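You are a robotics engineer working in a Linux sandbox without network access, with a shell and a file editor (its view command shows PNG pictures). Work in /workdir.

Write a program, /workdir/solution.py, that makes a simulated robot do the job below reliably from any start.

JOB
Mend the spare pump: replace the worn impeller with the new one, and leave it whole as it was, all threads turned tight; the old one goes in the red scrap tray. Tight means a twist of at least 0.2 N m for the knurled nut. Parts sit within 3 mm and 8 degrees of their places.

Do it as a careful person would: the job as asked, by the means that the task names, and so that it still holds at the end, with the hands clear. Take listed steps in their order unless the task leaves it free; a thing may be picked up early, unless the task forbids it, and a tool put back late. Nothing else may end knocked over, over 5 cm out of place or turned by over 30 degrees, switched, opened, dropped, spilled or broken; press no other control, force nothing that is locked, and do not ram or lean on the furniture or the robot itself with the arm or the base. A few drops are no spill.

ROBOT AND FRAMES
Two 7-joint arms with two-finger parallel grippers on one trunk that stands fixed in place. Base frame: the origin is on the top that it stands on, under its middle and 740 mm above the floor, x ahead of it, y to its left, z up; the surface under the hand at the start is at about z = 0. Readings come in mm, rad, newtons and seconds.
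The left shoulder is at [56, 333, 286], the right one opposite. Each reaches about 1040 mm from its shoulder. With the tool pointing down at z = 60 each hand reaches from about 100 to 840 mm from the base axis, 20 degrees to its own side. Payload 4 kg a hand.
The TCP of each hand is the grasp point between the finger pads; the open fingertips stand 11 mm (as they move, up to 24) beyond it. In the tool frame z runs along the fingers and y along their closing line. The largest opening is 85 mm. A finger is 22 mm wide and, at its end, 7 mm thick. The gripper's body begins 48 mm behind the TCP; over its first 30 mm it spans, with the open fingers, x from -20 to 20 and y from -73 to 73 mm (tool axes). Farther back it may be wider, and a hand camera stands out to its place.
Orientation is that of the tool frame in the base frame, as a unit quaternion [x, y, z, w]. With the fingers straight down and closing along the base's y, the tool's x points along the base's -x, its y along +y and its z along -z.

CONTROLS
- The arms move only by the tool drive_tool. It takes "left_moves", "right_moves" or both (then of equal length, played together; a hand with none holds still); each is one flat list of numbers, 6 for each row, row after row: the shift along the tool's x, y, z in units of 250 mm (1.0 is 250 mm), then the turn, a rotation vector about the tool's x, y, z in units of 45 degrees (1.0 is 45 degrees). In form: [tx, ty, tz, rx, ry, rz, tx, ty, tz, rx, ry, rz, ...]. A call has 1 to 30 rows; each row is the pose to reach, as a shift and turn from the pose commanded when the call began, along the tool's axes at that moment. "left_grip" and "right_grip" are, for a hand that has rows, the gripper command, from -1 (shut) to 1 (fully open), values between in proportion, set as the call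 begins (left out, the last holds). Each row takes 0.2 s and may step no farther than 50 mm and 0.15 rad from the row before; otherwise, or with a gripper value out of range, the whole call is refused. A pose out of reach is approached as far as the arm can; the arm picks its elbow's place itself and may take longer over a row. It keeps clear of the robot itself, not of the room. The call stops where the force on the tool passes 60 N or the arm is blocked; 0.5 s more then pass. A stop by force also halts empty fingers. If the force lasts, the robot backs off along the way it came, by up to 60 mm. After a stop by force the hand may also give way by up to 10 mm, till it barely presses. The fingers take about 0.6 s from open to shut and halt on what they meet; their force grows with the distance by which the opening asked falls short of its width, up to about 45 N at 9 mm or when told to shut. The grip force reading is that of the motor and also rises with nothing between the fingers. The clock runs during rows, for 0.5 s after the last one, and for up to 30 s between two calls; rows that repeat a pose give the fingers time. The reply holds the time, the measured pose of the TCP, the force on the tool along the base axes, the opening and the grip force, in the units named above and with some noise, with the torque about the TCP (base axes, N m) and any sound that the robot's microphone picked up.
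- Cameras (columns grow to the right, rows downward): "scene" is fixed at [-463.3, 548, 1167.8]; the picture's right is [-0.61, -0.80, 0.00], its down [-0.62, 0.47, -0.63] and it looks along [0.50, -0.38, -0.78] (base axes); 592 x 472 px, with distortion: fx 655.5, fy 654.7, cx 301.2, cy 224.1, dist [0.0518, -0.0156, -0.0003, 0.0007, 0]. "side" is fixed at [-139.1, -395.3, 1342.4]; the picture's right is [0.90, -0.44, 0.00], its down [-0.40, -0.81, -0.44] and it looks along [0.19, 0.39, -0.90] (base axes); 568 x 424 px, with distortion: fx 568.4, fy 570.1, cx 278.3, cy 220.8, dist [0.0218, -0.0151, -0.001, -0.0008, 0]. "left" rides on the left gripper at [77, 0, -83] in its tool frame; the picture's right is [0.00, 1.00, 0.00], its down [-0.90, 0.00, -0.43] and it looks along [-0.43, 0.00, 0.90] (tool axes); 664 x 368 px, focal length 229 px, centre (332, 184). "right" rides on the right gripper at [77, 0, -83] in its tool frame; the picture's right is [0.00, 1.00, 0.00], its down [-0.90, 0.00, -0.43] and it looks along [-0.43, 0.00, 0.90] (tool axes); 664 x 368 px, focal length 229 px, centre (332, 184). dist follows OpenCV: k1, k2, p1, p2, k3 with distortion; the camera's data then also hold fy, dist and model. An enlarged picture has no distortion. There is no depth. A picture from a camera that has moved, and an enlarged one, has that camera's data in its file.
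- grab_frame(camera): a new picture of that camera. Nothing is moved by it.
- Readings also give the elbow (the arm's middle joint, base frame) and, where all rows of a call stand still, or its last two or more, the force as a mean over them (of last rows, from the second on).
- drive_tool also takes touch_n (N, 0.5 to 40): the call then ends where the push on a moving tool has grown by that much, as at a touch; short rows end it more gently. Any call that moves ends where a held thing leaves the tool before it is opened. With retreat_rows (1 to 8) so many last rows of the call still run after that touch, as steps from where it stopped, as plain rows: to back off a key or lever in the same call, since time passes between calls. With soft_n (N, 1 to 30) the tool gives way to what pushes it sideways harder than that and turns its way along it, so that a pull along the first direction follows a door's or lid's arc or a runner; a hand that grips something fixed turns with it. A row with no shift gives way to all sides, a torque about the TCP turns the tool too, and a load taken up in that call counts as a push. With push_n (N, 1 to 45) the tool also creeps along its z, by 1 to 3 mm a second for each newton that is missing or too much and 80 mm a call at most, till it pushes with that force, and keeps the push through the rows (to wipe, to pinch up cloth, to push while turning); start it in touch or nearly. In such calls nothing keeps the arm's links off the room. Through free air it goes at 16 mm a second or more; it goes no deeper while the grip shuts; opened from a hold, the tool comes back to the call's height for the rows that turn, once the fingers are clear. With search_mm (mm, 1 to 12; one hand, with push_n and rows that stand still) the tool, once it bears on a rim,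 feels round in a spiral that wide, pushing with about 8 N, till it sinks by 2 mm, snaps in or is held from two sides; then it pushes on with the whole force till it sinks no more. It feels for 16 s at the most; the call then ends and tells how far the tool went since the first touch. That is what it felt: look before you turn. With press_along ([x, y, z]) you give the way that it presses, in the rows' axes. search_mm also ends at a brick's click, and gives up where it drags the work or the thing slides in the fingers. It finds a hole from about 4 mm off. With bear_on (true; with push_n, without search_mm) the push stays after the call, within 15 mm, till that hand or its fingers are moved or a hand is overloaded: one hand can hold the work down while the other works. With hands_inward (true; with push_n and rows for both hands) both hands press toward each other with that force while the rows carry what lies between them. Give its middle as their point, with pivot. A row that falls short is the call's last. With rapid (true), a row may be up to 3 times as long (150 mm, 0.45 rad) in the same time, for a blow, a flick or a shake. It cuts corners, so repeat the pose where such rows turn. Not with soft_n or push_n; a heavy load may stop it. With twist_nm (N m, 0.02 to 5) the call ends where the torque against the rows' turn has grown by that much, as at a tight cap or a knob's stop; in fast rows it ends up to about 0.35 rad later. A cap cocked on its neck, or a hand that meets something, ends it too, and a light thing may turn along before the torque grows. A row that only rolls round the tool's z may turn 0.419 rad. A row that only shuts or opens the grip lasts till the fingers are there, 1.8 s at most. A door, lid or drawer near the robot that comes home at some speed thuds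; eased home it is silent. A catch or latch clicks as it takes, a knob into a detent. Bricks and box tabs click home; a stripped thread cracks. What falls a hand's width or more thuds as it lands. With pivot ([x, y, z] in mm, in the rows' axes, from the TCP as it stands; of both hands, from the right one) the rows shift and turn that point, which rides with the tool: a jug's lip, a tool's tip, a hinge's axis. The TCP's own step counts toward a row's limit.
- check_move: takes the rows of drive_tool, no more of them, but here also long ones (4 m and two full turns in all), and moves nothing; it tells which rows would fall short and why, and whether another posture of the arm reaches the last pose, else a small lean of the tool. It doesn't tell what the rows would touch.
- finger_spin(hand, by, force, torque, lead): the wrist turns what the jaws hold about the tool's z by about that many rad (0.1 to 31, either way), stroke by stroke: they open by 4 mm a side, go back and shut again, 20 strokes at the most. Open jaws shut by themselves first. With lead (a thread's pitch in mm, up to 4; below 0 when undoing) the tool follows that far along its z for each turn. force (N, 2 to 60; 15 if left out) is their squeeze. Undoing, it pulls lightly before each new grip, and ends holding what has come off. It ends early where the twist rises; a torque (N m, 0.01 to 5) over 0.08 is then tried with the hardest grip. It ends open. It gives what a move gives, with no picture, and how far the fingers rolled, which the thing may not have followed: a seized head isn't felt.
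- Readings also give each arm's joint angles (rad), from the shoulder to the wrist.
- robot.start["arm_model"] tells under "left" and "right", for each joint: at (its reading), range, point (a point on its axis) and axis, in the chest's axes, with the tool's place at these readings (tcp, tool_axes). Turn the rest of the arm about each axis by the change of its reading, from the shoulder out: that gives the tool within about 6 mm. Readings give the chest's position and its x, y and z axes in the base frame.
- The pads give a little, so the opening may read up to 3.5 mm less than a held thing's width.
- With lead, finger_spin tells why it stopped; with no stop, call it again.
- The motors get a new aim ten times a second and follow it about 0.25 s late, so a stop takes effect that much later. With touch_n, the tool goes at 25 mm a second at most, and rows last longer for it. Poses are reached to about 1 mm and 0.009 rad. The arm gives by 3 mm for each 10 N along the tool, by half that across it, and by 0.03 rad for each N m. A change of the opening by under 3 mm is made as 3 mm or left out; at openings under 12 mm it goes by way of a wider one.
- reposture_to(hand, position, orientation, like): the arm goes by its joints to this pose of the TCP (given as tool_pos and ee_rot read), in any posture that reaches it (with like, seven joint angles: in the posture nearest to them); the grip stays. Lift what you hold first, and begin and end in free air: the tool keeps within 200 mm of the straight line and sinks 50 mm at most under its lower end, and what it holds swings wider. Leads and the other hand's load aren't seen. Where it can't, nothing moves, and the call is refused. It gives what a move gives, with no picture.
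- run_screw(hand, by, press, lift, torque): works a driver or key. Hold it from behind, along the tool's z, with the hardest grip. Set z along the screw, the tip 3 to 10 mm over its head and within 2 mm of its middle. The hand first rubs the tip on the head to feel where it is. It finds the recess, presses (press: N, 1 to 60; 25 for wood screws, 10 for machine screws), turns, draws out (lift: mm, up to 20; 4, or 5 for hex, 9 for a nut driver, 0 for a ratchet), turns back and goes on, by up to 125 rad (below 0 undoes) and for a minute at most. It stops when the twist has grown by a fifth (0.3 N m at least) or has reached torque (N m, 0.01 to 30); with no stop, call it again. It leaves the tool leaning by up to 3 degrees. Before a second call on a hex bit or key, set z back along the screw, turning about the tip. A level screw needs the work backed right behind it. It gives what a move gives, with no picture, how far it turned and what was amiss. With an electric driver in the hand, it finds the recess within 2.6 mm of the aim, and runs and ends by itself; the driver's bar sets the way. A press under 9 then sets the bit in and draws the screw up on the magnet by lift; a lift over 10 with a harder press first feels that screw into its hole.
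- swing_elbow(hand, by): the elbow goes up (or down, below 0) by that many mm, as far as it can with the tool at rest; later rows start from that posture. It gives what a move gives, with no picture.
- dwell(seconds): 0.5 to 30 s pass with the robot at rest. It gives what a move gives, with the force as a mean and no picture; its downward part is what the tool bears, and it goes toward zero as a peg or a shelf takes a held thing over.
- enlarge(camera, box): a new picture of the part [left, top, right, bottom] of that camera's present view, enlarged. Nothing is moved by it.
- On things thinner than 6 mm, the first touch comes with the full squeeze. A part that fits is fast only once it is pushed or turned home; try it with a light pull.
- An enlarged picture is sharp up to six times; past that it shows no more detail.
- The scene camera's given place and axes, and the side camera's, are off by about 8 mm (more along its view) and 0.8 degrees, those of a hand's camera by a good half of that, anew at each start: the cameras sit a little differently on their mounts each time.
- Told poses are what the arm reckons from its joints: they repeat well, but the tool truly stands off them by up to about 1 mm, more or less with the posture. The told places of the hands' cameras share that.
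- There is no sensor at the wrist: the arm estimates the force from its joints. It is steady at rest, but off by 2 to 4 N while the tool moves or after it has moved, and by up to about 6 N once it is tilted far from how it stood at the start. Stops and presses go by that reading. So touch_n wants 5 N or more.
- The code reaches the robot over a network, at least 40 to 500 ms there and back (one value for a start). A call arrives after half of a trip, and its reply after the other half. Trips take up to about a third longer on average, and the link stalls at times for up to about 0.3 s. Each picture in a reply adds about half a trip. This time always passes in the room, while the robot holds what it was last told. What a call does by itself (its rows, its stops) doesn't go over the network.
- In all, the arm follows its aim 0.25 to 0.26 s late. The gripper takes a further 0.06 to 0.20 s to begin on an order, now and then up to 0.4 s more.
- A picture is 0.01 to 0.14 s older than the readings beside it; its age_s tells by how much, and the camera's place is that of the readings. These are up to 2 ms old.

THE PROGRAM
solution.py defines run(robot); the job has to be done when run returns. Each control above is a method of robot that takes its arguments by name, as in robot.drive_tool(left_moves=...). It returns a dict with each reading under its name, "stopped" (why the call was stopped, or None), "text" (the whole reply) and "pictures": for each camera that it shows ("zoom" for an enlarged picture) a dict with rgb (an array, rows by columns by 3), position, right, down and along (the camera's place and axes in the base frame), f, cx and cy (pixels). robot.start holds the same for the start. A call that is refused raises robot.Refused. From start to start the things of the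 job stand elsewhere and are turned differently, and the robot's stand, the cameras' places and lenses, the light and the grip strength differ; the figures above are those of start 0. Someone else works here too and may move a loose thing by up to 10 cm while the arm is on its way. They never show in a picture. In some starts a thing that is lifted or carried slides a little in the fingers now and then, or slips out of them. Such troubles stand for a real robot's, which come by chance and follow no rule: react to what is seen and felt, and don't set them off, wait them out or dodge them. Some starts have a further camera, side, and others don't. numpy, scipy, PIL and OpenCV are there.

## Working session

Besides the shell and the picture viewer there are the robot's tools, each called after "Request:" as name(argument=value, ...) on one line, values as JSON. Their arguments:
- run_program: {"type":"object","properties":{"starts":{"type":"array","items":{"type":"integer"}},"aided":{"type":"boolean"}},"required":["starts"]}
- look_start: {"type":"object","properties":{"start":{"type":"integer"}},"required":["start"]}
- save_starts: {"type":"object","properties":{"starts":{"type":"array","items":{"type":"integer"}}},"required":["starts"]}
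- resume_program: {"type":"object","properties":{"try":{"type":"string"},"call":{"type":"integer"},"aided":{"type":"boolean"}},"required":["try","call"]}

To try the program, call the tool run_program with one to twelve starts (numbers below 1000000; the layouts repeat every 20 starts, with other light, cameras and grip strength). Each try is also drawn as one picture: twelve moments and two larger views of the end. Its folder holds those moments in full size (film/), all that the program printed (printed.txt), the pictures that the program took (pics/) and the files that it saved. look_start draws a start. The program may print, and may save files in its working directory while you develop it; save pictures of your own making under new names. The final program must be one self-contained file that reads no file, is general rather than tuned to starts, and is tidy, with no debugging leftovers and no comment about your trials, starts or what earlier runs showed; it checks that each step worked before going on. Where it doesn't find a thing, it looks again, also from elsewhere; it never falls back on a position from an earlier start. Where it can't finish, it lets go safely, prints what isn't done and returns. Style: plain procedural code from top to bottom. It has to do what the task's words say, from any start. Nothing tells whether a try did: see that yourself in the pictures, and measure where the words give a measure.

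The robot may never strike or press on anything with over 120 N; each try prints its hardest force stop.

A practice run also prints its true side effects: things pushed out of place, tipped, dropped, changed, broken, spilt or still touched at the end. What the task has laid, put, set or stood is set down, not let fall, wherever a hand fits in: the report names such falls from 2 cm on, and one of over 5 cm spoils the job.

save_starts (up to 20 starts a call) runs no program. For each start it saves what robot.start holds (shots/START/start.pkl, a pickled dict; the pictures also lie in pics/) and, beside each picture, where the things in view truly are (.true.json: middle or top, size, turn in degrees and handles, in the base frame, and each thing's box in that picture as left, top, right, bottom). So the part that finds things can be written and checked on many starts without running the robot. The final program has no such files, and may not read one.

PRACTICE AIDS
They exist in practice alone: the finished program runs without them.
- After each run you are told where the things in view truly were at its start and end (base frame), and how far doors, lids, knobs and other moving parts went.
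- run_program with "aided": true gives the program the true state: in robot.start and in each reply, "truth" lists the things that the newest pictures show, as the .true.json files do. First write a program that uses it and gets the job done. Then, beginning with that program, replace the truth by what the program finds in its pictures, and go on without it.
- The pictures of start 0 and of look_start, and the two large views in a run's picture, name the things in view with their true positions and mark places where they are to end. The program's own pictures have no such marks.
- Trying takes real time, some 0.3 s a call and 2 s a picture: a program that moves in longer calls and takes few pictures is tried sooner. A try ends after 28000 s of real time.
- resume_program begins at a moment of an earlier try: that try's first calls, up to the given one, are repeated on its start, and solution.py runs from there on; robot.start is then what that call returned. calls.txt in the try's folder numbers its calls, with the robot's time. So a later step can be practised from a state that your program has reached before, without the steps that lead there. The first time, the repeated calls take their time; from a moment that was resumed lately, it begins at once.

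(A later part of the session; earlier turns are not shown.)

```bash
cd /workdir; sed -n 1,470p dev/core.py
```

```text
"""Mend the spare pump: open it, swap the worn impeller for the new one, close it, tighten the nuts.

All things are found with the hand cameras, by fitting their edges to enlarged pictures.
Lengths are in mm and angles in rad. A pose is [x, y, z of the thing's underside, yaw].
"""
from contextlib import suppress
from functools import cache
from itertools import product
from operator import itemgetter
from types import SimpleNamespace as Record

import cv2
import numpy as np
from scipy.ndimage import binary_dilation, binary_opening, distance_transform_edt, label
from scipy.optimize import least_squares
from scipy.spatial.transform import Rotation

UPPER_ARM, FOREARM, WRIST_TO_TCP, SHOULDER_Z = 420.8, 314.3, 309.5, 285.8
FINGERTIP = 24.0        # how far the nearly shut fingers reach beyond the TCP
CARRY_Z = 138.0         # TCP height at which a held part clears the pump
HIGH_Z = 345.0          # TCP height at which it clears everything on the bench
LEANS = (0.0, -0.17, 0.17, -0.35, 0.35)
STUD_RADIUS, STUD_ANGLES = 54.0, np.radians([60, 180, 300])
PITCH = 1.0
THREAD = 6.0            # a nut's travel from the thread's start to its seat
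TIGHT = 0.25            # N m; the job asks for 0.2
TIP_LEAN = -0.2         # of the hand that grips a tipped part
LEAST_LEAN, MOST_LEAN = -0.65, 1.28     # at which the camera and the wrist still clear the bench
TRAY_FLOOR = 4.0
GOOD_FIT = 0.35         # edge agreement that confirms a thing at its expected place
SURE_FIT = 0.55         # and that tells it from other things anywhere
NO_MATCH = (0.0, None, None)
FAR_LIMIT = 320.0       # beyond this, from the pump along its motor, the bench's back wall is near
CELL = 4.0              # of the bench map
FIRST_STATIONS = [(330, 220), (330, -220), (250, 0), (230, 380), (230, -380)]


class Trouble(Exception):
    """A step can't be done."""


class Barred(Trouble):
    """The hand has no room at a place."""


class Lost(Trouble):
    """A part has slipped out of the fingers or is not where it should be."""


# ---------------------------------------------------------------- geometry

def wrap(angle, period=2 * np.pi):
    return (angle + period / 2) % period - period / 2


def spun(yaw):
    return Rotation.from_euler('z', yaw).as_matrix()


def heading(angle):
    return np.array([np.cos(angle), np.sin(angle)])


def apart(points, point):
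    """Level distance."""
    return np.linalg.norm(np.asarray(points)[..., :2] - np.asarray(point)[:2], axis=-1)


def grid(centre, n, step, z):
    line = np.arange(-n, n + 1) * step
    x, y = np.meshgrid(line + centre[0], line + centre[1], indexing='ij')
    return np.dstack([x, y, np.full(x.shape, z)])


def placed(edges, pose):
    """Edge points are rows of a position and a level normal."""
    turn = spun(pose[3])
    return np.c_[edges[:, :3] @ turn.T + pose[:3], edges[:, 3:] @ turn.T]


def relative(points, pose):
    """Points in the axes of a pose."""
    return (np.asarray(points)[..., :2] - pose[:2]) @ spun(pose[3])[:2, :2]


def ring(radius, z, n, centre=(0, 0)):
    normal = heading(np.linspace(0, 2 * np.pi, n, endpoint=False)).T
    return np.c_[centre + radius * normal, np.full(n, z), normal, np.zeros(n)]


def square(half, z, n):
    side = np.array([[half, t * half, z, 1, 0, 0] for t in np.linspace(-0.75, 0.75, n)])
    return np.vstack([placed(side, [0, 0, 0, k * np.pi / 2]) for k in range(4)])


def at_studs(radius, z, n):
    return np.vstack([ring(radius, z, n, STUD_RADIUS * heading(a)) for a in STUD_ANGLES])


def stud_pose(pump, k):
    return np.array([*(pump[:2] + STUD_RADIUS * heading(pump[3] + STUD_ANGLES[k])), NUT.seat, 0])


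# Shapes. edges: the sharp ones, as seen from above; solid: its cylinders (radius, from, to), the
# widest first; period: the turn after which it looks the same (0 if round); marks: the radius of
# the edges that show its turn; step: of the search; hold: TCP height over its underside when
# gripped; seat and entry: its underside's height at home in the pump, and just clear of it;
# tilts: at which it may come to rest after a fall.
NUT = Record(edges=np.vstack([ring(13, 14.4, 44), ring(3.2, 15, 40)]),
             solid=[(12.7, 5.5, 15), (6.6, 0, 5.5)], bore=3.2, radius=13, height=15,
             tilt=0, tilts=(0, 0.73, np.pi / 2, np.pi),
             period=0, marks=0, step=0.4, hold=27, width=25.7, opening=38, seat=56, entry=71)
COVER = Record(edges=np.vstack([ring(46, 8, 60), ring(13.6, 36, 40), ring(17.6, 36, 20),
                                at_studs(11.5, 8, 16), at_studs(3.6, 8, 16)]),
               solid=[(46, 0, 8), (17.6, 8, 36)], bore=13.6, radius=66, height=36,
               tilt=0, tilts=(0, 0.2, 0.4, 0.6),
               period=2 * np.pi / 3, marks=54, step=1.0, hold=38, width=34.8, opening=52, seat=48, entry=72)
PLATE = Record(edges=np.vstack([ring(34, 2, 60), ring(9.1, 18, 40), ring(12.7, 18, 16)]),
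               solid=[(34, 0, 2), (12.7, 2, 18)], bore=9.1, radius=34, height=18,
               tilt=0, tilts=(0, 0.2, 0.4, 0.6, 1.4, 2.7, np.pi),
               period=0, marks=0, step=0.7, hold=29, width=25.6, opening=42, seat=44, entry=62)
IMPELLER = Record(edges=np.vstack([ring(27, 2, 44), ring(7.5, 25.5, 20), square(3.9, 26, 10)]),
                  solid=[(27, 0, 2), (7.8, 2, 26)], bore=4.4, radius=27, height=26,
                  tilt=0, tilts=(0, 0.2, 0.4, 0.6, 1.4, 1.85, 2.3),
                  period=np.pi / 2, marks=5, step=0.5, hold=37.5, width=15.8, opening=32, seat=32, entry=52)
PUMP = Record(edges=np.vstack([ring(46, 56, 30), ring(13.6, 84, 20), at_studs(12.7, 70.5, 20)]),
              radius=67, height=84, period=2 * np.pi / 3, marks=54, step=1.5,
              middle=(60, 0), half_size=(130, 68))
TRAY = Record(radius=96, middle=(0, 0), half_size=(75, 60))
MAP = grid((400, 0), 210, CELL, 0.0)[80:340]


def tipped(shape, tilt):
    """The shape tipped toward its x, with the point to grip over its pose: its neck or, if that
    is underneath, its rim. Its edges depend on the view."""
    by_rim = shape is not NUT and tilt > 1
    grasp, width = (1, 2 * shape.radius) if by_rim else (shape.height - 6, shape.width)
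    turn = Rotation.from_euler('y', tilt).as_matrix()
    ends = np.vstack([ring(r, z - grasp, 24)[:, :3] for r, *span in shape.solid for z in span]) @ turn.T
    lift = -ends[:, 2].min()
    changes = dict(edges=None, tilt=tilt, turn=turn, origin=[0, 0, lift] - grasp * turn[:, 2],
                   radius=apart(ends, (0, 0)).max(), height=np.ptp(ends[:, 2]), hold=max(lift, 8) + 17,
                   width=width, opening=shape.opening - shape.width + width, step=max(shape.step, 0.9),
                   period=0 if abs(np.sin(tilt)) < 0.01 else 2 * np.pi, marks=9)
    return Record(**{**vars(shape), **changes})


# ---------------------------------------------------------------- arm motion

def make_arm(robot, name):
    """p and R are the commanded pose of the TCP; mount corrects the camera's told place."""
    picture = robot.start['pictures'][name]
    foot = np.array(robot.start['arm_model'][name]['point'][0][:2])
    arm = Record(robot=robot, name=name, reply=robot.start, foot=foot, side=np.sign(foot[1]),
                 yaw=0.0, lean=0.0, parked=False, load=None, offset=None,
                 mount=np.zeros(6), pump=None, wood=None)
    resync(arm)
    arm.lens = Record(at=(picture['position'] - arm.p) @ arm.R, axes=arm.R.T @ camera_axes(picture),
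                      f=picture['f'], centre=np.array([picture['cx'], picture['cy']]),
                      size=np.array(picture['rgb'].shape[1::-1]))
    return arm


def reading(arm, key):
    return np.array(arm.reply[f'{arm.name}_{key}'], float)


def measured(arm):
    return reading(arm, 'tool_pos'), Rotation.from_quat(reading(arm, 'ee_rot')).as_matrix()


def measured_yaw(arm):
    across = measured(arm)[1][:, 1]
    return arm.yaw + wrap(np.arctan2(-across[0], across[1]) - arm.yaw)


def resync(arm):
    arm.p, arm.R = measured(arm)
    arm.yaw = measured_yaw(arm)


def tool_axes(yaw, lean=0.0):
    """Fingers down, the camera on the side of -heading(yaw), leaning about the closing line."""
    return spun(yaw) @ Rotation.from_euler('y', lean).as_matrix() @ np.diag([-1.0, 1.0, -1.0])


def bearing(arm, p):
    return np.arctan2(p[1] - arm.foot[1], p[0] - arm.foot[0])


def easy_yaw(arm, p):
    """The yaw with the wrist in the middle of its range."""
    return bearing(arm, p) + np.pi


def reach_limits(z, lean=0.0):
    """Least and greatest distance of the TCP from the arm's foot."""
    up = z + WRIST_TO_TCP * np.cos(lean) - SHOULDER_Z
    return np.sqrt(np.maximum(np.array([252.0, 718.0]) ** 2 - up ** 2, 0)) + WRIST_TO_TCP * np.sin(lean)


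def reaches(arm, points, z, lean=0.0):
    distance = apart(points, arm.foot)
    return (distance > max(reach_limits(z, lean)[0], 120)) & (distance < reach_limits(max(z, CARRY_Z), lean)[1])


def hop(arm, p, yaw, lean=0.0):
    """Go by the joints to a pose, with the elbow straight up."""
    out = apart(p, arm.foot) - WRIST_TO_TCP * np.sin(lean)
    up = p[2] + WRIST_TO_TCP * np.cos(lean) - SHOULDER_Z
    elbow = np.arccos(np.clip((out ** 2 + up ** 2 - UPPER_ARM ** 2 - FOREARM ** 2) / (2 * UPPER_ARM * FOREARM), -1, 1))
    shoulder = np.arctan2(out, up) - np.arctan2(FOREARM * np.sin(elbow), UPPER_ARM + FOREARM * np.cos(elbow))
    like = [-arm.side * bearing(arm, p), shoulder, 0, elbow, 0, np.pi - shoulder - elbow - lean,
            -arm.side * wrap(yaw - easy_yaw(arm, p))]
    p, R = np.array(p[:3], float), tool_axes(yaw, lean)
    arm.reply = arm.robot.reposture_to(hand=arm.name, position=p.tolist(), like=np.array(like).tolist(),
                                       orientation=Rotation.from_matrix(R).as_quat().tolist())
    arm.p, arm.R, arm.yaw, arm.lean, arm.parked = p, R, yaw, lean, False
    if arm.reply['stopped']:
        resync(arm)
        check_load(arm)
        raise Trouble(f'the {arm.name} arm was stopped: {arm.reply["stopped"]}')


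def in_reach(arm, p, z):
    """The point nearest to p at this height that the upright hand can go to."""
    least, most = reach_limits(z)
    distance = np.clip(apart(p, arm.foot), max(least + 5, 180), most)
    return np.array([*(arm.foot + distance * heading(bearing(arm, p))), z])


def way_points(arm, start, end, n):
    """The (position, yaw) pairs that divide the straight way between two such pairs into n parts."""
    turns = np.linspace(*[wrap(yaw - easy_yaw(arm, p)) for p, yaw in (start, end)], n + 1)
    points = [in_reach(arm, p, p[2]) for p in np.linspace(start[0], end[0], n + 1)]
    return [(p, easy_yaw(arm, p) + turn) for p, turn in zip(points, turns)][1:-1]


def glide(arm, p, yaw, lean):
    """Go to a pose in short hops, since a long one would swing out in an arc."""
    hops = int(abs(bearing(arm, p) - bearing(arm, arm.p)) / 0.6) + 1
    for stop in way_points(arm, (arm.p, arm.yaw), (p, yaw), hops) + [(p, yaw)]:
        hop(arm, *stop, lean)


def rows(shift, turn, n):
    return (np.arange(1, n + 1)[:, None] / n * np.r_[shift / 250, turn / (np.pi / 4)]).ravel().tolist()


def can_move(arm, shift, turn=0.0):
    """Whether a shift (base axes) and a turn of the yaw are in reach."""
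    moves = rows(np.array(shift) @ arm.R, np.array([0, 0, -turn]), 5)
    return 'every row is in reach' in arm.robot.check_move(**{f'{arm.name}_moves': moves})['text']


def drive(arm, shift, turn, n, **options):
    """Shift and turn in the tool's axes, in n rows. False if the move ended early."""
    arm.reply = arm.robot.drive_tool(**{f'{arm.name}_moves': rows(shift, turn, n)}, **options)
    arm.p, arm.R = arm.p + arm.R @ shift, arm.R @ Rotation.from_rotvec(turn).as_matrix()
    done = not arm.reply['stopped'] and not any('out of reach' in key for key in arm.reply)
    if not done or 'push_n' in options or np.linalg.norm(measured(arm)[0] - arm.p) > 3:
        resync(arm)
    check_load(arm)
    return done


def go(arm, p, yaw=None, step=45.0, **options):
    """Move along a straight line."""
    arm.yaw = arm.yaw if yaw is None else arm.yaw + wrap(yaw - arm.yaw)
    shift = (np.array(p[:3]) - arm.p) @ arm.R
    turn = Rotation.from_matrix(arm.R.T @ tool_axes(arm.yaw, arm.lean)).as_rotvec()
    n = max(min(np.linalg.norm(shift) / step, 29), np.linalg.norm(turn) / 0.14)
    return drive(arm, shift, turn, int(n) + 1, **options)


def go_to_height(arm, z, **options):
    return go(arm, [*arm.p[:2], z], **options)


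def settle(arm, p, within=0.4):
    """Move till the measured position is p, or something is touched."""
    for _ in range(4):
        miss = measured(arm)[0] - p[:3]
        if np.hypot(*miss[:2]) < within and abs(miss[2]) < 1.2:
            return
        arm.p = measured(arm)[0]
        if not go(arm, p, touch_n=10):
            return


def roll(arm, yaw, rise=0.0, **options):
    """Turn the upright tool to this yaw; returns how far it went."""
    start, turn = arm.yaw, yaw - arm.yaw
    arm.yaw += turn / 2
    if drive(arm, np.array([0, 0, -rise]), np.array([0, 0, -turn]), int(abs(turn) / 0.4) + 1, **options):
        arm.yaw = yaw
    return arm.yaw - start


def set_fingers(arm, width):
    arm.load = None
    drive(arm, np.zeros(3), np.zeros(3), 1, **{f'{arm.name}_grip': min(width / 42.5 - 1, 1.0)})


def holds(arm, part):
    return abs(reading(arm, 'grip_width') - part.shape.width) < 3


def check_load(arm):
    part = arm.load
    if part and (not holds(arm, part) or 'left the' in (arm.reply['stopped'] or '')):
        arm.load = None
        part.pose[:3] = [*measured(arm)[0][:2], 0]
        raise Lost(f'the {part.name} slipped out of the fingers')


# ---------------------------------------------------------------- pictures

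def camera_axes(picture):
    return np.array([picture['right'], picture['down'], picture['along']], float).T


def mounted(view, mount):
    at, axes = view.told
    view.at, view.axes = at + axes @ mount[:3], axes @ Rotation.from_rotvec(mount[3:]).as_matrix()
    return view


def project(view, points):
    local = (points - view.at) @ view.axes
    return view.centre + view.f * local[..., :2] / np.maximum(local[..., 2:], 1.0)


def on_level(view, pixel, z):
    ray = view.axes @ np.r_[(pixel - view.centre) / view.f, 1]
    return view.at + ray * (z - view.at[2]) / ray[2]


def sample(view, image, points):
    pixels = (project(view, points) - 0.5).astype(np.float32)
    return cv2.remap(image, pixels[..., 0], pixels[..., 1], cv2.INTER_LINEAR, borderMode=cv2.BORDER_REPLICATE)


def pixel_size(view, point):
    return np.linalg.norm(point[:3] - view.at) / view.f


def look(arm, pose=None, radius=0.0, height=0.0):
    """A picture of the hand's camera, enlarged to an upright cylinder at the pose."""
    p, R = measured(arm)
    lens, half, middle = arm.lens, arm.lens.size / 2, arm.lens.size / 2
    if pose is not None:
        camera = mounted(Record(told=(p + R @ lens.at, R @ lens.axes), f=lens.f, centre=lens.centre), arm.mount)
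        outline = placed(np.vstack([ring(radius, 0, 24), ring(radius, height, 24)]), pose)
        pixels = project(camera, outline[:, :3]).clip(0, lens.size)
        half = half * np.clip((np.ptp(pixels, axis=0) / lens.size).max(), 1 / 6, 1)
        middle = np.clip((pixels.min(0) + pixels.max(0)) / 2, half, lens.size - half)
    box = np.r_[middle - half, middle + half].round().astype(int).tolist()
    picture = arm.robot.enlarge(camera=arm.name, box=box)['pictures']['zoom']
    return make_view(picture, arm.mount, (p, R), reading(arm, 'grip_width'))


def make_view(picture, mount, tool, opening):
    view = Record(rgb=picture['rgb'], f=picture['f'], centre=np.array([picture['cx'], picture['cy']]),
                  told=(np.array(picture['position'], float), camera_axes(picture)), tool=tool, opening=opening)
    view.tone = cv2.GaussianBlur(np.sqrt(view.rgb.astype(np.float32) + 6), (0, 0), 0.9)
    return mounted(view, mount)


def visible(view, points):
    """Which points are in the picture and not behind a finger."""
    pixels = project(view, points)
    seen = ((pixels > 2) & (pixels < np.array(view.rgb.shape[1::-1]) - 2)).all(-1)
    p, R = view.tool
    eye, ray = (view.at - p) @ R, (points - view.at) @ R
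    for x in (11, 0, -11):
        at = eye + ray * np.clip((eye[0] - x) / np.maximum(-ray[..., :1], 1e-3), 0, 1)
        back, out = FINGERTIP + 1 - at[..., 2], np.abs(at[..., 1]) - view.opening / 2
        seen &= ~((np.abs(at[..., 0]) < 12) & (back > 0) & (out > -1) & (out < 9 + 0.6 * back))
    return seen


def outline(view, shape, pose):
    """The shape's edges. Of a tipped one, those rims and flanks of its solid that the view shows."""
    if shape.edges is not None:
        return shape.edges
    eye = ((view.at - pose[:3]) @ spun(pose[3]) - shape.origin) @ shape.turn
    top = max(high for _, _, high in shape.solid)
    circles = [(r, z) for r, *span in shape.solid for z in span] + [(shape.bore, 0), (shape.bore, top)]
    rims = np.vstack([ring(r, z, int(np.clip(4 * r, 30, 70))) for r, z in circles])
    aside = heading(np.arctan2(eye[1], eye[0]) + np.pi / 2)
    flanks = [[*(side * r * aside), z] for r, low, high in shape.solid for side in (-1, 1) for z in np.arange(low + 1, high, 1.5)]
    points = np.vstack([rims[:, :3], flanks])
    tangents = np.vstack([np.cross([0, 0, 1], rims[:, 3:]), np.tile([0, 0, 1], (len(flanks), 1))])
    rays = (eye - points) / np.linalg.norm(eye)
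    probes = points + np.geomspace(0.7, 40, 14)[:, None, None] * rays
    hidden = np.any([(apart(probes, (0, 0)) < r - 0.1) & (probes[..., 2] > low + 0.1) & (probes[..., 2] < high - 0.1)
                     for r, low, high in shape.solid], axis=(0, 1))
    normals = np.cross(tangents, rays) @ shape.turn.T * [1, 1, 0]
    size = np.linalg.norm(normals, axis=1, keepdims=True)
    return np.c_[points @ shape.turn.T + shape.origin, normals / (size + 1e-9)][~hidden & (size[:, 0] > 0.35)]


def edge_field(view, points, step):
    """Edges on a level grid: complex numbers up to size 1, at twice the angle of the normal."""
    blur = 0.6 * step / pixel_size(view, points.mean((0, 1)))
    top = sample(view, cv2.GaussianBlur(view.tone, (0, 0), blur), points)
    slope = (cv2.Scharr(top, -1, 0, 1) + 1j * cv2.Scharr(top, -1, 1, 0)) / 32
    field = (slope * slope).mean(2)
    return (field / (np.abs(field) + 0.015) * visible(view, points)).astype(np.complex64)


def search(views, shapes, guess, reach, turn=np.pi, heights=(0,), count=1):
    """Where, within reach and turn of the guess and at these heights over it, the edges of the
    shapes match best. Gives (shape, pose) pairs, the likeliest first, and the step of the search."""
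    step = max(shapes[0].step, pixel_size(views[0], guess), reach / 150)
    n, margin = int(reach / step) + 1, int(max(shape.radius for shape in shapes) / step) + 2

    @cache
    def field(k, layer):
        return edge_field(views[k], grid(guess, n + margin, step, guess[2] + layer * step), step)

    matches = []
    for shape, height in product(shapes, heights):
        span = min(turn, shape.period / 2)
        yaws = guess[3] + np.linspace(-span, span, 2 * int(np.ceil(span * shape.marks / step / 1.3)) + 1)
        scores = np.zeros((len(yaws), 2 * n + 1, 2 * n + 1), np.float32)
        for (score, yaw), (k, view) in product(zip(scores, yaws), enumerate(views)):
            edges = placed(outline(view, shape, [*guess[:3], yaw]), [0, 0, height, yaw])
            cells = np.round(edges[:, :3] / step).astype(int) + [margin, margin, 0]
            normals = ((edges[:, 3] - 1j * edges[:, 4]) ** 2 / len(edges)).astype(np.complex64)
            for (i, j, layer), normal in zip(cells, normals):
                score += (field(k, layer)[i:i + 2 * n + 1, j:j + 2 * n + 1] * normal).real
        best, places = scores.max(0), grid(guess, n, step, guess[2] + height)
        for _ in range(count):
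            i, j = np.unravel_index(best.argmax(), best.shape)
            matches.append((best[i, j], shape, np.array([*places[i, j], yaws[scores[:, i, j].argmax()]])))
            best[apart(places, places[i, j]) < shape.radius] = -np.inf
    return [match[1:] for match in sorted(matches, key=lambda match: -match[0])], step


def refine(view, shape, start, step, free_height=False):
    """Pull the pose onto the nearest edges."""
    pose, pixel, model = start, pixel_size(view, start), outline(view, shape, start)
    stiffness = np.array([0.01, 0.01, 0.05 if free_height else 100, 0.1 if shape.period else 1000])
    for window in (1.5 * step + 2 * pixel, step + 2 * pixel, 0.3 + 1.5 * pixel, 0.2 + 1.5 * pixel):
        seen = visible(view, placed(model, pose)[:, :3])
        if seen.mean() < 0.3:
            break
        edges = placed(model[seen], pose)
        offsets = np.linspace(-1.5, 1.5, 41)
        normals = edges[:, None, 3:]
        probes = edges[:, None, :3] + window * offsets[:, None] * normals
        slope = np.linalg.norm(sample(view, view.tone, probes + 0.7 * pixel * normals)
                               - sample(view, view.tone, probes - 0.7 * pixel * normals), axis=2)
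        peaks = np.pad(slope[:, 1:-1] * (slope[:, 1:-1] >= np.maximum(slope[:, :-2], slope[:, 2:])), ((0, 0), (1, 1)))
        chosen = np.arange(len(edges)), (np.sqrt(peaks) * np.exp(-offsets ** 2 / 2)).argmax(1)
        weight = peaks[chosen] / (peaks[chosen] + 0.2)
        rays = (probes[chosen] - view.at) / (probes[chosen][:, 2:] - view.at[2])

        def gaps(trial):
            moved = placed(model[seen], trial)
            return ((view.at + rays * (moved[:, 2:3] - view.at[2]) - moved[:, :3]) * moved[:, 3:]).sum(1)

        pose = least_squares(lambda trial: np.r_[gaps(trial) * weight, (trial - start) * stiffness],
                             pose, loss='cauchy', f_scale=window / 4).x
    return pose


def agreement(view, shape, pose, strict=False):
```

```bash
cd /workdir; sed -n 470,920p dev/core.py
```

```text
def agreement(view, shape, pose, strict=False):
    """How well the picture's edges run along the shape's: 1 at best, about 0 by chance.
    If strict, edges that run close beside the shape's count against it."""
    edges = placed(outline(view, shape, pose), pose)
    seen = visible(view, edges[:, :3])
    if seen.mean() < 0.3:
        return 0.0
    step = max(shape.step, pixel_size(view, pose))
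    tone = cv2.GaussianBlur(view.tone, (0, 0), 0.6 * step / pixel_size(view, pose))
    at, normal = edges[seen, None, :3], step * edges[seen, None, 3:]

    def contrast(points, way):
        return ((sample(view, tone, points + way) - sample(view, tone, points - way)) ** 2).mean((1, 2))

    across, rival = contrast(at, normal), contrast(at, np.cross(normal, [0, 0, 1]))
    if strict:
        rival = rival / 2 + (contrast(at + 2.3 * normal, normal) + contrast(at - 2.3 * normal, normal)) / 4 + 0.015
    return ((across - rival) / (across + rival + 0.016)).mean()


def fit(view, shape, guess, reach, turn=np.pi, free_height=False):
    matches, step = search([view], [shape], guess, reach, turn)
    pose = refine(view, shape, matches[0][1], step, free_height)
    return pose, agreement(view, shape, pose)


def tint(rgb, wood):
    """Lightness, redness and yellowness against the bench top."""
    ratio = np.log((rgb + 8.0) / (wood + 8.0))
    return ratio.mean(-1), ratio[..., 0] - ratio[..., 1], ratio[..., 1] - ratio[..., 2]


def wood_colour(view):
    """The commonest colour under the camera."""
    points = grid(view.tool[0], 50, 5.0, 0.0)
    rgb = sample(view, cv2.blur(view.rgb, (3, 3)), points)[visible(view, points)][::7].astype(float)
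    hues = np.c_[tint(rgb, np.zeros(3))[1:]]
    alike = np.linalg.norm(hues[:, None] - hues, axis=2) < 0.07
    return np.median(rgb[alike[alike.sum(1).argmax()]], axis=0)


def tints_round(arm, view, point, radius):
    return tint(sample(view, cv2.blur(view.rgb, (3, 3)), grid(point, 8, radius / 12, point[2])), arm.wood)


def is_brass(arm, view, shape, pose):
    yellow = tints_round(arm, view, pose[:3] + [0, 0, 6], min(shape.radius, IMPELLER.radius))[2]
    return np.percentile(yellow, 70) > 0.25


def see_tray(arm, view, centre, reach):
    """The pose of the oblong that best covers what is red; dark things may hide a part of it."""
    points = grid(centre, int((reach + TRAY.radius) / CELL), CELL, 18.0)
    light, red, yellow = tint(sample(view, view.rgb, points), arm.wood)
    votes = np.where((red > 0.2) & (red > yellow), 1.0, -1.0 * (light > -0.6)) * visible(view, points)
    best, pose = 0.4, None
    for yaw in np.arange(0, np.pi, 0.1):
        gap = outside(grid((0, 0), 30, CELL, 0.0), TRAY, np.array([0, 0, 0, yaw]))
        scores = [cv2.filter2D(image, -1, mask / mask.sum(), borderType=cv2.BORDER_CONSTANT)
                  for image, mask in ((votes, gap < 0), (votes.clip(0), (gap > 4) & (gap < 24)))]
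        score = scores[0] - scores[1]
        if score.max() > best:
            best, pose = score.max(), np.array([*points[np.unravel_index(score.argmax(), score.shape)][:2], 0, yaw])
    return pose


def measure(arm, shape, guess, reach=6.0, turn=0.25, free_height=False):
    """The shape's pose from a close picture of the guessed place, or None if it isn't there."""
    view = look(arm, guess, shape.radius + reach, shape.height)
    pose, score = fit(view, shape, guess, reach, turn, free_height)
    return pose if score > GOOD_FIT else None


# ---------------------------------------------------------------- the bench

def outside(points, shape, pose):
    """Level distance from a thing's outline, below zero within it."""
    if shape is not PUMP and shape is not TRAY:
        return apart(points, pose) - shape.radius
    beyond = np.abs(relative(points, pose) - shape.middle) - shape.half_size
    return np.linalg.norm(beyond.clip(0), axis=-1) + beyond.max(-1).clip(None, 0)


def room(job, points, but=(), kept=False):
    """Distance from the known things, and perhaps from the places kept for them."""
    gaps = [outside(points, thing.shape, pose) for thing in job.things if not any(thing is other for other in but)
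            for pose in (thing.pose, thing.place if kept else None) if pose is not None]
    return np.min(gaps + [np.full(points.shape[:-1], 1000.0)], axis=0)


def near_wall(job, points):
    return job.pump.pose is not None and relative(points, job.pump.pose)[..., 0] > FAR_LIMIT


def robot_room(job, points):
    """Distance from the arms' feet and the post between them."""
    return np.min([apart(points, foot) for foot in [(0, 0)] + [arm.foot for arm in job.arms]], axis=0) - 55


def update_map(job, arm, view):
    """Note where the bench top is bare; right under the hand the new picture alone counts."""
    top = sample(view, cv2.GaussianBlur(view.rgb.astype(np.float32), (0, 0), 0.8), MAP)
    light, red, yellow = tint(top, arm.wood)
    slope = np.sqrt(sum(cv2.Scharr(np.log(top + 8), -1, i, 1 - i) ** 2 for i in (0, 1)).mean(2)) / 32
    marked = (np.hypot(red / 0.14, yellow / 0.25) > 1) | (slope > 0.08) | (light < -1.2)
    marked = binary_opening(binary_dilation(marked, iterations=1), np.ones((4, 4)))
    seen = visible(view, MAP) & (apart(MAP, view.at) < 600)
    job.bare[seen & (apart(MAP, view.tool[0]) < 150)] = False
    job.checked |= apart(MAP, view.tool[0]) < 80
    job.bare |= seen & ~binary_dilation(marked, iterations=2)
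    update_clearance(job)


def update_clearance(job):
    """Whatever is neither bare nor a known thing nor the robot's own ground may be tall."""
    job.bare |= room(job, MAP) < 35
    tall = binary_opening(~job.bare & (MAP[..., 0] > 130), np.ones((4, 4)))
    job.clearance = distance_transform_edt(~tall) * CELL


def clearance(job, points):
    cells = np.round((np.asarray(points)[..., :2] - MAP[0, 0, :2]) / CELL).astype(int)
    cells = cells.clip(0, np.array(job.clearance.shape) - 1)
    return job.clearance[cells[..., 0], cells[..., 1]]


def hand_room(job, p, yaw):
    """How far the gripper and its camera stay from tall things."""
    return min(clearance(job, p) - 75, clearance(job, p[:2] - 77 * heading(yaw)) - 35)


def direct_way(job, arm, goal):
    """The stops on a way to a (position, yaw) that passes all tall things by, or None.
    To keep a held part low, the way may have a bend."""
    def clear(*leg):
        return all(hand_room(job, p, yaw) >= least for p, yaw in way_points(arm, *leg, 30) if p[2] < HIGH_Z - 20)

    start, middle = (arm.p, arm.yaw), (arm.p + goal[0]) / 2
    least = max(min([5] + [hand_room(job, *end) - 8 for end in (start, goal) if end[0][2] < HIGH_Z - 20]), -30)
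    if clear(start, goal):
        return [goal]
    bends = [in_reach(arm, p, middle[2]) for p in grid(middle, 5, 35, 0).reshape(-1, 3) if arm.load]
    for p, turn in product(sorted(bends, key=lambda p: apart(p, arm.p) + apart(p, goal[0])), (0, 1.3, -1.3, 2.2, -2.2)):
        bend = (p, easy_yaw(arm, p) + turn)
        if robot_room(job, p) > 100 and hand_room(job, *bend) >= 5 and clear(start, bend) and clear(bend, goal):
            return [bend, goal]
    return None


def travel(job, arm, p, yaw=None, lean=0.0):
    """Go to a pose at carrying height or above, past or over whatever is in the way."""
    goal = np.array(p), easy_yaw(arm, p) if yaw is None else yaw
    if near_wall(job, p):
        raise Barred('the place is too near the wall')
    for other in job.arms:
        if other is not arm and not other.parked:
            park(other)
    if arm.p[2] < CARRY_Z - 5:
        go_to_height(arm, CARRY_Z)
    stops = direct_way(job, arm, goal)
    if stops is None:
        if arm.p[2] < HIGH_Z - 5:
            hop(arm, in_reach(arm, arm.p, HIGH_Z), arm.yaw, arm.lean)
        stops = [(in_reach(arm, p, HIGH_Z), goal[1]), goal] if p[2] < HIGH_Z - 5 else [goal]
    for stop in stops:
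        glide(arm, *stop, lean)


def park(arm):
    """Put the hand high up at its own side."""
    if arm.p[2] < CARRY_Z - 5:
        go_to_height(arm, CARRY_Z)
    if arm.p[2] < HIGH_Z - 5:
        hop(arm, in_reach(arm, arm.p, HIGH_Z), arm.yaw, arm.lean)
    for angle in (bearing(arm, arm.p), arm.side * np.pi / 3):
        hop(arm, [*(arm.foot + 210 * heading(angle)), 470], angle + np.pi)
    arm.parked = True


def overview(job, arm, p, yaw=None):
    """Look down on a place from high up."""
    travel(job, arm, in_reach(arm, p, HIGH_Z), yaw)
    view = look(arm)
    if arm.wood is None:
        arm.wood = wood_colour(view)
    update_map(job, arm, view)
    return view


def recognise(job, arm, thing, view, centre, reach):
    """Try the likeliest places in a wide picture, each with a close one."""
    shape = thing.shape
    if thing is job.tray:
        pose = see_tray(arm, view, centre, reach)
        thing.pose = thing.pose if pose is None else pose
        return pose is not None
    yaw = 0.0 if thing.pose is None else thing.pose[3]
    matches = search([view], [shape], np.array([*centre[:2], 0, yaw]), reach, count=12)[0]
    guesses = [guess for _, guess in matches if room(job, guess, but=[thing, job.tray]) > 0 and not near_wall(job, guess)]
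    for guess in guesses[:3]:
        close = look(arm, guess, shape.radius + 20, shape.height)
        pose, score = fit(close, shape, guess, 20, free_height=arm.pump is None)
        if score < SURE_FIT or abs(pose[2]) > 25:
            continue
        if shape is not IMPELLER or is_brass(arm, close, shape, pose) == thing.brass:
            thing.pose = np.array([*pose[:2], 0, pose[3]])
            if thing is job.pump:
                face_motor(arm, view, thing.pose)
            update_clearance(job)
            return True
    return False


def face_motor(arm, view, pose):
    """Of the pump's three alike-looking turns, take the one that has the blue motor ahead."""
    yaws = pose[3] + PUMP.period * np.arange(3)
    pose[3] = min(yaws, key=lambda yaw: np.sum(tints_round(arm, view, [*(pose[:2] + 125 * heading(yaw)), 55], 30)))


def stations(job, thing):
    """Places to look at: a thing's last place, then all over the bench, the nearest first."""
    if job.pump.pose is None:
        return FIRST_STATIONS
    places = [job.pump.pose[:2] + (spun(job.pump.pose[3]) @ [x, y, 0])[:2]
              for x in (100, -120, 300) for y in (240, -240, 0, 480, -480)]
    if thing.pose is None:
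        return places
    return [thing.pose[:2].copy()] + sorted(places, key=lambda place: apart(place, thing.pose))


def find(job, thing):
    """Look for the pump, the tray or the new impeller from above."""
    for turn, p in product((0.0, 2.0), stations(job, thing)):
        arm = min(job.arms, key=lambda a: abs(apart(p, a.foot) - 400) + 150 * a.parked)
        try:
            view = overview(job, arm, p, easy_yaw(arm, p) + turn)
        except (job.robot.Refused, Barred):
            continue
        if recognise(job, arm, thing, look(arm, [*p, 0, 0], 170), p, 150) or recognise(job, arm, thing, view, p, 350):
            return
    raise Trouble(f'the {thing.name} is nowhere to be seen')


def is_other_part(job, part, shape, pose):
    """Whether the middle of a match lies in or under another part. It may lie on a wide one."""
    return any(radius > shape.bore and apart(pose, other.pose) < radius + 3
               and low - 25 < pose[2] + shape.height / 2 - other.pose[2] < high + (4 if radius > 20 else 15)
               for other in job.parts if other is not part for radius, low, high in other.shape.solid)


def views_round(job, guess, radius, height, z):
    """Pictures of a place from three sides, with the TCP at the height z. Gives the arm and them."""
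    arm = min(job.arms, key=lambda a: abs(apart(guess, a.foot) - 400) + 150 * a.parked + 1000 * (a.pump is None))
    views = []
    for yaw in easy_yaw(arm, guess) + np.array([0, 2.1, -2.1, 1.05, -1.05]):
        p = in_reach(arm, guess[:2] - 50 * heading(yaw), z)
        if len(views) < 3 and (z == HIGH_Z or hand_room(job, p, yaw) > -10):
            with suppress(job.robot.Refused, Barred):
                (overview if z == HIGH_Z else travel)(job, arm, p, yaw)
                views.append(look(arm, guess, radius, height))
    return arm, views


def best_match(job, part, guess, reach, heights, z):
    """The score, attitude and pose that fit the part best round a guess, as seen from three sides."""
    def likeness(match, strict=False):
        odd_colour = part.brass != any(is_brass(arm, view, *match) for view in views)
        return np.mean([agreement(view, *match, strict) for view in views]) - 0.25 * odd_colour

    arm, views = views_round(job, guess, 1.15 * reach + part.kind.radius, max(heights) + part.kind.height, z)
    if not views:
        return NO_MATCH
    shapes = [tipped(part.kind, tilt) for tilt in part.kind.tilts]
    matches, step = search(views, shapes, guess, reach, heights=heights, count=8)
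    matches = sorted([match for match in matches if not is_other_part(job, part, *match)], key=likeness)[-12:]
    fits = [(shape, np.mean([refine(view, shape, pose, step) for view in views], axis=0)) for shape, pose in matches]
    if not fits:
        return NO_MATCH
    best = max(fits, key=lambda match: likeness(match, strict=True))
    return likeness(best), *best


def inspect(job, part, p, reach, heights):
    """The best match round a place, from high up; if it is any good, from close by, where its attitude shows."""
    match = best_match(job, part, np.array([*p[:2], 0, part.pose[3]]), reach, heights, HIGH_Z)
    if match[0] < 0.2:
        return NO_MATCH
    guess, patches = match[2], label(job.clearance == 0)[0]
    small = np.bincount(patches.ravel())[patches] * CELL ** 2 < 160 ** 2
    job.bare |= small & (apart(MAP, guess) < 200)  # the part itself and other low things
    update_clearance(job)
    heights = [height for height in range(-4, 5, 2) if guess[2] + height > -1]
    return best_match(job, part, np.array([*guess[:3], part.pose[3]]), 10, heights, CARRY_Z + guess[2] / 2)


def locate(job, part):
    """Find a part that has fallen or was moved, however it lies, on the bench or on the pump."""
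    places = [(p, 125, [0]) for p in stations(job, part)]
    near = apart(part.pose, job.pump.pose) < 200
    places.insert(1 if near else 5, (job.pump.pose, 75, np.arange(4, 73, 4)))
    best = NO_MATCH
    for count, place in enumerate(places):
        best = max(best, inspect(job, part, *place), key=itemgetter(0))
        if best[0] > SURE_FIT + 0.05 and (count or not near):
            break
    if best[0] < GOOD_FIT:
        raise Trouble(f'the {part.name} is nowhere to be seen')
    part.shape, part.pose = best[1] if best[1].tilt else part.kind, best[2]
    job.checked[:] = False
    update_clearance(job)


def free_place(job, part, grips, allowed=True):
    """A place on the bench for the part, in reach of all these grips and, unless a held part
    blocks the view, seen from right above to be bare."""
    shape, pump = part.shape, job.pump.pose
    usable = (apart(MAP, pump) < 600) & (robot_room(job, MAP) > 100) & (MAP[..., 0] > 140) & ~near_wall(job, MAP)
    usable &= allowed
    for arm, lean in grips:
        usable &= reaches(arm, MAP, shape.hold - 15, lean) & (apart(MAP, arm.foot) < 650)
    for _ in range(10):
        gap = room(job, MAP, but=[part], kept=True) - max(shape.radius, 30)
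        way = np.min([clearance(job, pump[:3] + share * (MAP - pump[:3])) for share in np.linspace(0.2, 1, 9)], axis=0)
        cost = (apart(MAP, pump) + 3 * np.maximum(120 - job.clearance, 0) + 3 * np.maximum(95 - way, 0)
                + 6 * np.maximum(40 - gap, 0) + sum(np.maximum(300 - apart(MAP, arm.foot), 0) for arm, _ in grips))
        cost[~usable | (gap < 12) | (job.clearance < max(shape.radius + 15, 65))] = np.inf
        best = np.unravel_index(cost.argmin(), cost.shape)
        if np.isinf(cost[best]):
            break
        if job.checked[best] or any(arm.load for arm in job.arms):
            return np.array([*MAP[best], 0])
        overview(job, grips[0][0], MAP[best])
        job.checked[best] = True
    raise Barred(f'there is no free place for the {part.name}')


# ---------------------------------------------------------------- finding the work

def survey(job):
    for arm in job.arms:
        set_fingers(arm, 85)
        go(arm, [360, arm.side * np.clip(arm.side * arm.p[1], 150, 450), 400])
        park(arm)
    wanted = [job.pump, job.tray, job.new]
    for arm, station in zip(job.arms, FIRST_STATIONS):
        view = overview(job, arm, station, np.pi)
        for thing in wanted:
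            if thing.pose is None:
                recognise(job, arm, thing, view, station, 350)
    for thing in wanted:
        if thing.pose is None:
            find(job, thing)


def calibrate(job, arm):
    """Find how the hand's camera sits, and the pump by this arm's reckoning, from the three nuts
    as seen at several turns and heights of the hand."""
    prior = np.array([4, 4, 8, 0.008, 0.008, 0.008]) / 0.15
    state, sights = np.r_[np.zeros(6), job.pump.pose], []

    def misfit(trial):
        gaps = [on_level(mounted(view, trial[:6]), pixel, NUT.seat + NUT.height)[:2] - stud_pose(trial[6:], k)[:2]
                for view, k, pixel in sights]
        return np.r_[np.ravel(gaps), trial[:6] / prior, trial[8]]

    overview(job, arm, job.pump.pose)
    for stud, z, turn in ((None, 210, 0), (None, 210, 2.1), (None, 210, -2.1), (None, 125, -2.1), (None, 125, 2.1),
                          (0, 125, 0), (1, 125, 0), (2, 125, 0)):
        over = state[6:] if stud is None else stud_pose(state[6:], stud)
        if not reaches(arm, over, z):
            continue
        try:
            hop(arm, [*over[:2], z], easy_yaw(arm, over) + turn)
        except job.robot.Refused:
            continue
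        view = look(arm, np.array([*state[6:8], NUT.seat, 0]), 72 if sights else 95, NUT.height)
        for k in range(3):
            pose, score = fit(view, NUT, stud_pose(state[6:], k), 25 if len(sights) < 6 else 10)
            if score > GOOD_FIT:
                sights.append((view, k, project(view, pose[:3] + [0, 0, NUT.height])))
        state = least_squares(misfit, state, loss='soft_l1', f_scale=0.3, x_scale='jac').x
        arm.mount = state[:6]
    if len(sights) >= 7 and np.percentile(np.abs(misfit(state)), 75) < 0.6:
        arm.pump = state[6:]
    else:
        arm.mount = np.zeros(6)


def locate_work(job):
    survey(job)
    for arm in job.arms[::-1]:
        calibrate(job, arm)
    ready = [arm for arm in job.arms if arm.pump is not None]
    if not ready:
        raise Trouble('the pump could not be measured')
    job.pump.pose = ready[0].pump.copy()
    for part in job.nuts + [job.cover, job.plate, job.worn]:
        part.pose = home(job.pump.pose, part)
    find(job, job.tray)
    for part in [job.cover, job.plate] + job.nuts:
        part.place = free_place(job, part, grips_at(job, part.shape, part.pose, upright=True)[:1])


def home(pump, part):
    """The part's pose in the pump."""
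    if part.shape is NUT:
        return stud_pose(pump, part.stud)
    return np.array([*pump[:2], part.shape.seat, pump[3]])


# ---------------------------------------------------------------- handling parts

def grips_at(job, shape, pose, upright=False):
    """The (arm, lean) pairs that can hold a part at this pose, the handiest first."""
    arms = sorted(job.arms, key=lambda arm: abs(apart(pose, arm.foot) - 400) + 300 * arm.parked)
    return [(arm, lean) for lean in LEANS[:1 if upright else None] for arm in arms
            if reaches(arm, pose, pose[2] + shape.hold, lean) and (arm.pump is not None or not upright)]


def grip_point(shape, pose, yaw, lean):
    """Where the TCP goes, so that the ends of the pads take the part. Wide open fingers are shorter."""
    lift = shape.hold - 19 + 11 * abs(np.sin(lean))
    return pose[:3] + [0, 0, lift] - (19 if shape.width < 40 else 8) * tool_axes(yaw, lean)[:, 2]


def carry_height(shape, pose):
    return max(CARRY_Z, pose[2] + shape.hold + 45)


def hover(job, arm, part, pose, lean=0.0, yaws=None):
    """Go to carrying height over a pose, at the first of the yaws that is in reach,
    or else turned so that fingers and camera have room below."""
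    def crowding(yaw):
        across = np.outer([-1, 1], [*heading(yaw + np.pi / 2), 0])
        fingers = pose[:3] + np.vstack([across * (part.shape.opening / 2 + out) for out in (8, 30)])
        camera = pose[:3] - [*(85 * heading(yaw)), 0]
        cost = np.maximum(70 - min(clearance(job, camera), robot_room(job, camera)), 0)
        cost += np.maximum(40 - np.minimum(clearance(job, fingers), robot_room(job, fingers)), 0).sum()
        if pose[2] < 25:
            cost += np.maximum(20 - room(job, fingers, but=[part, job.tray]), 0).sum()
        if part.shape is not NUT and not arm.load:  # so that it can go back turned as it was
            cost += 100 * (abs(wrap(yaw - pose[3] + job.pump.pose[3] - easy_yaw(arm, job.pump.pose))) > 2.4)
        return cost + 8 * abs(wrap(yaw - easy - 1.3 * part.misses))

    easy = easy_yaw(arm, pose)
    if yaws is None:
        yaws = easy + np.arange(-6, 7) * 0.45
        if part.shape.tilt:
            yaws = [pose[3] + np.pi] if part.shape.period else yaws
        elif lean:
            yaws = [easy]
```

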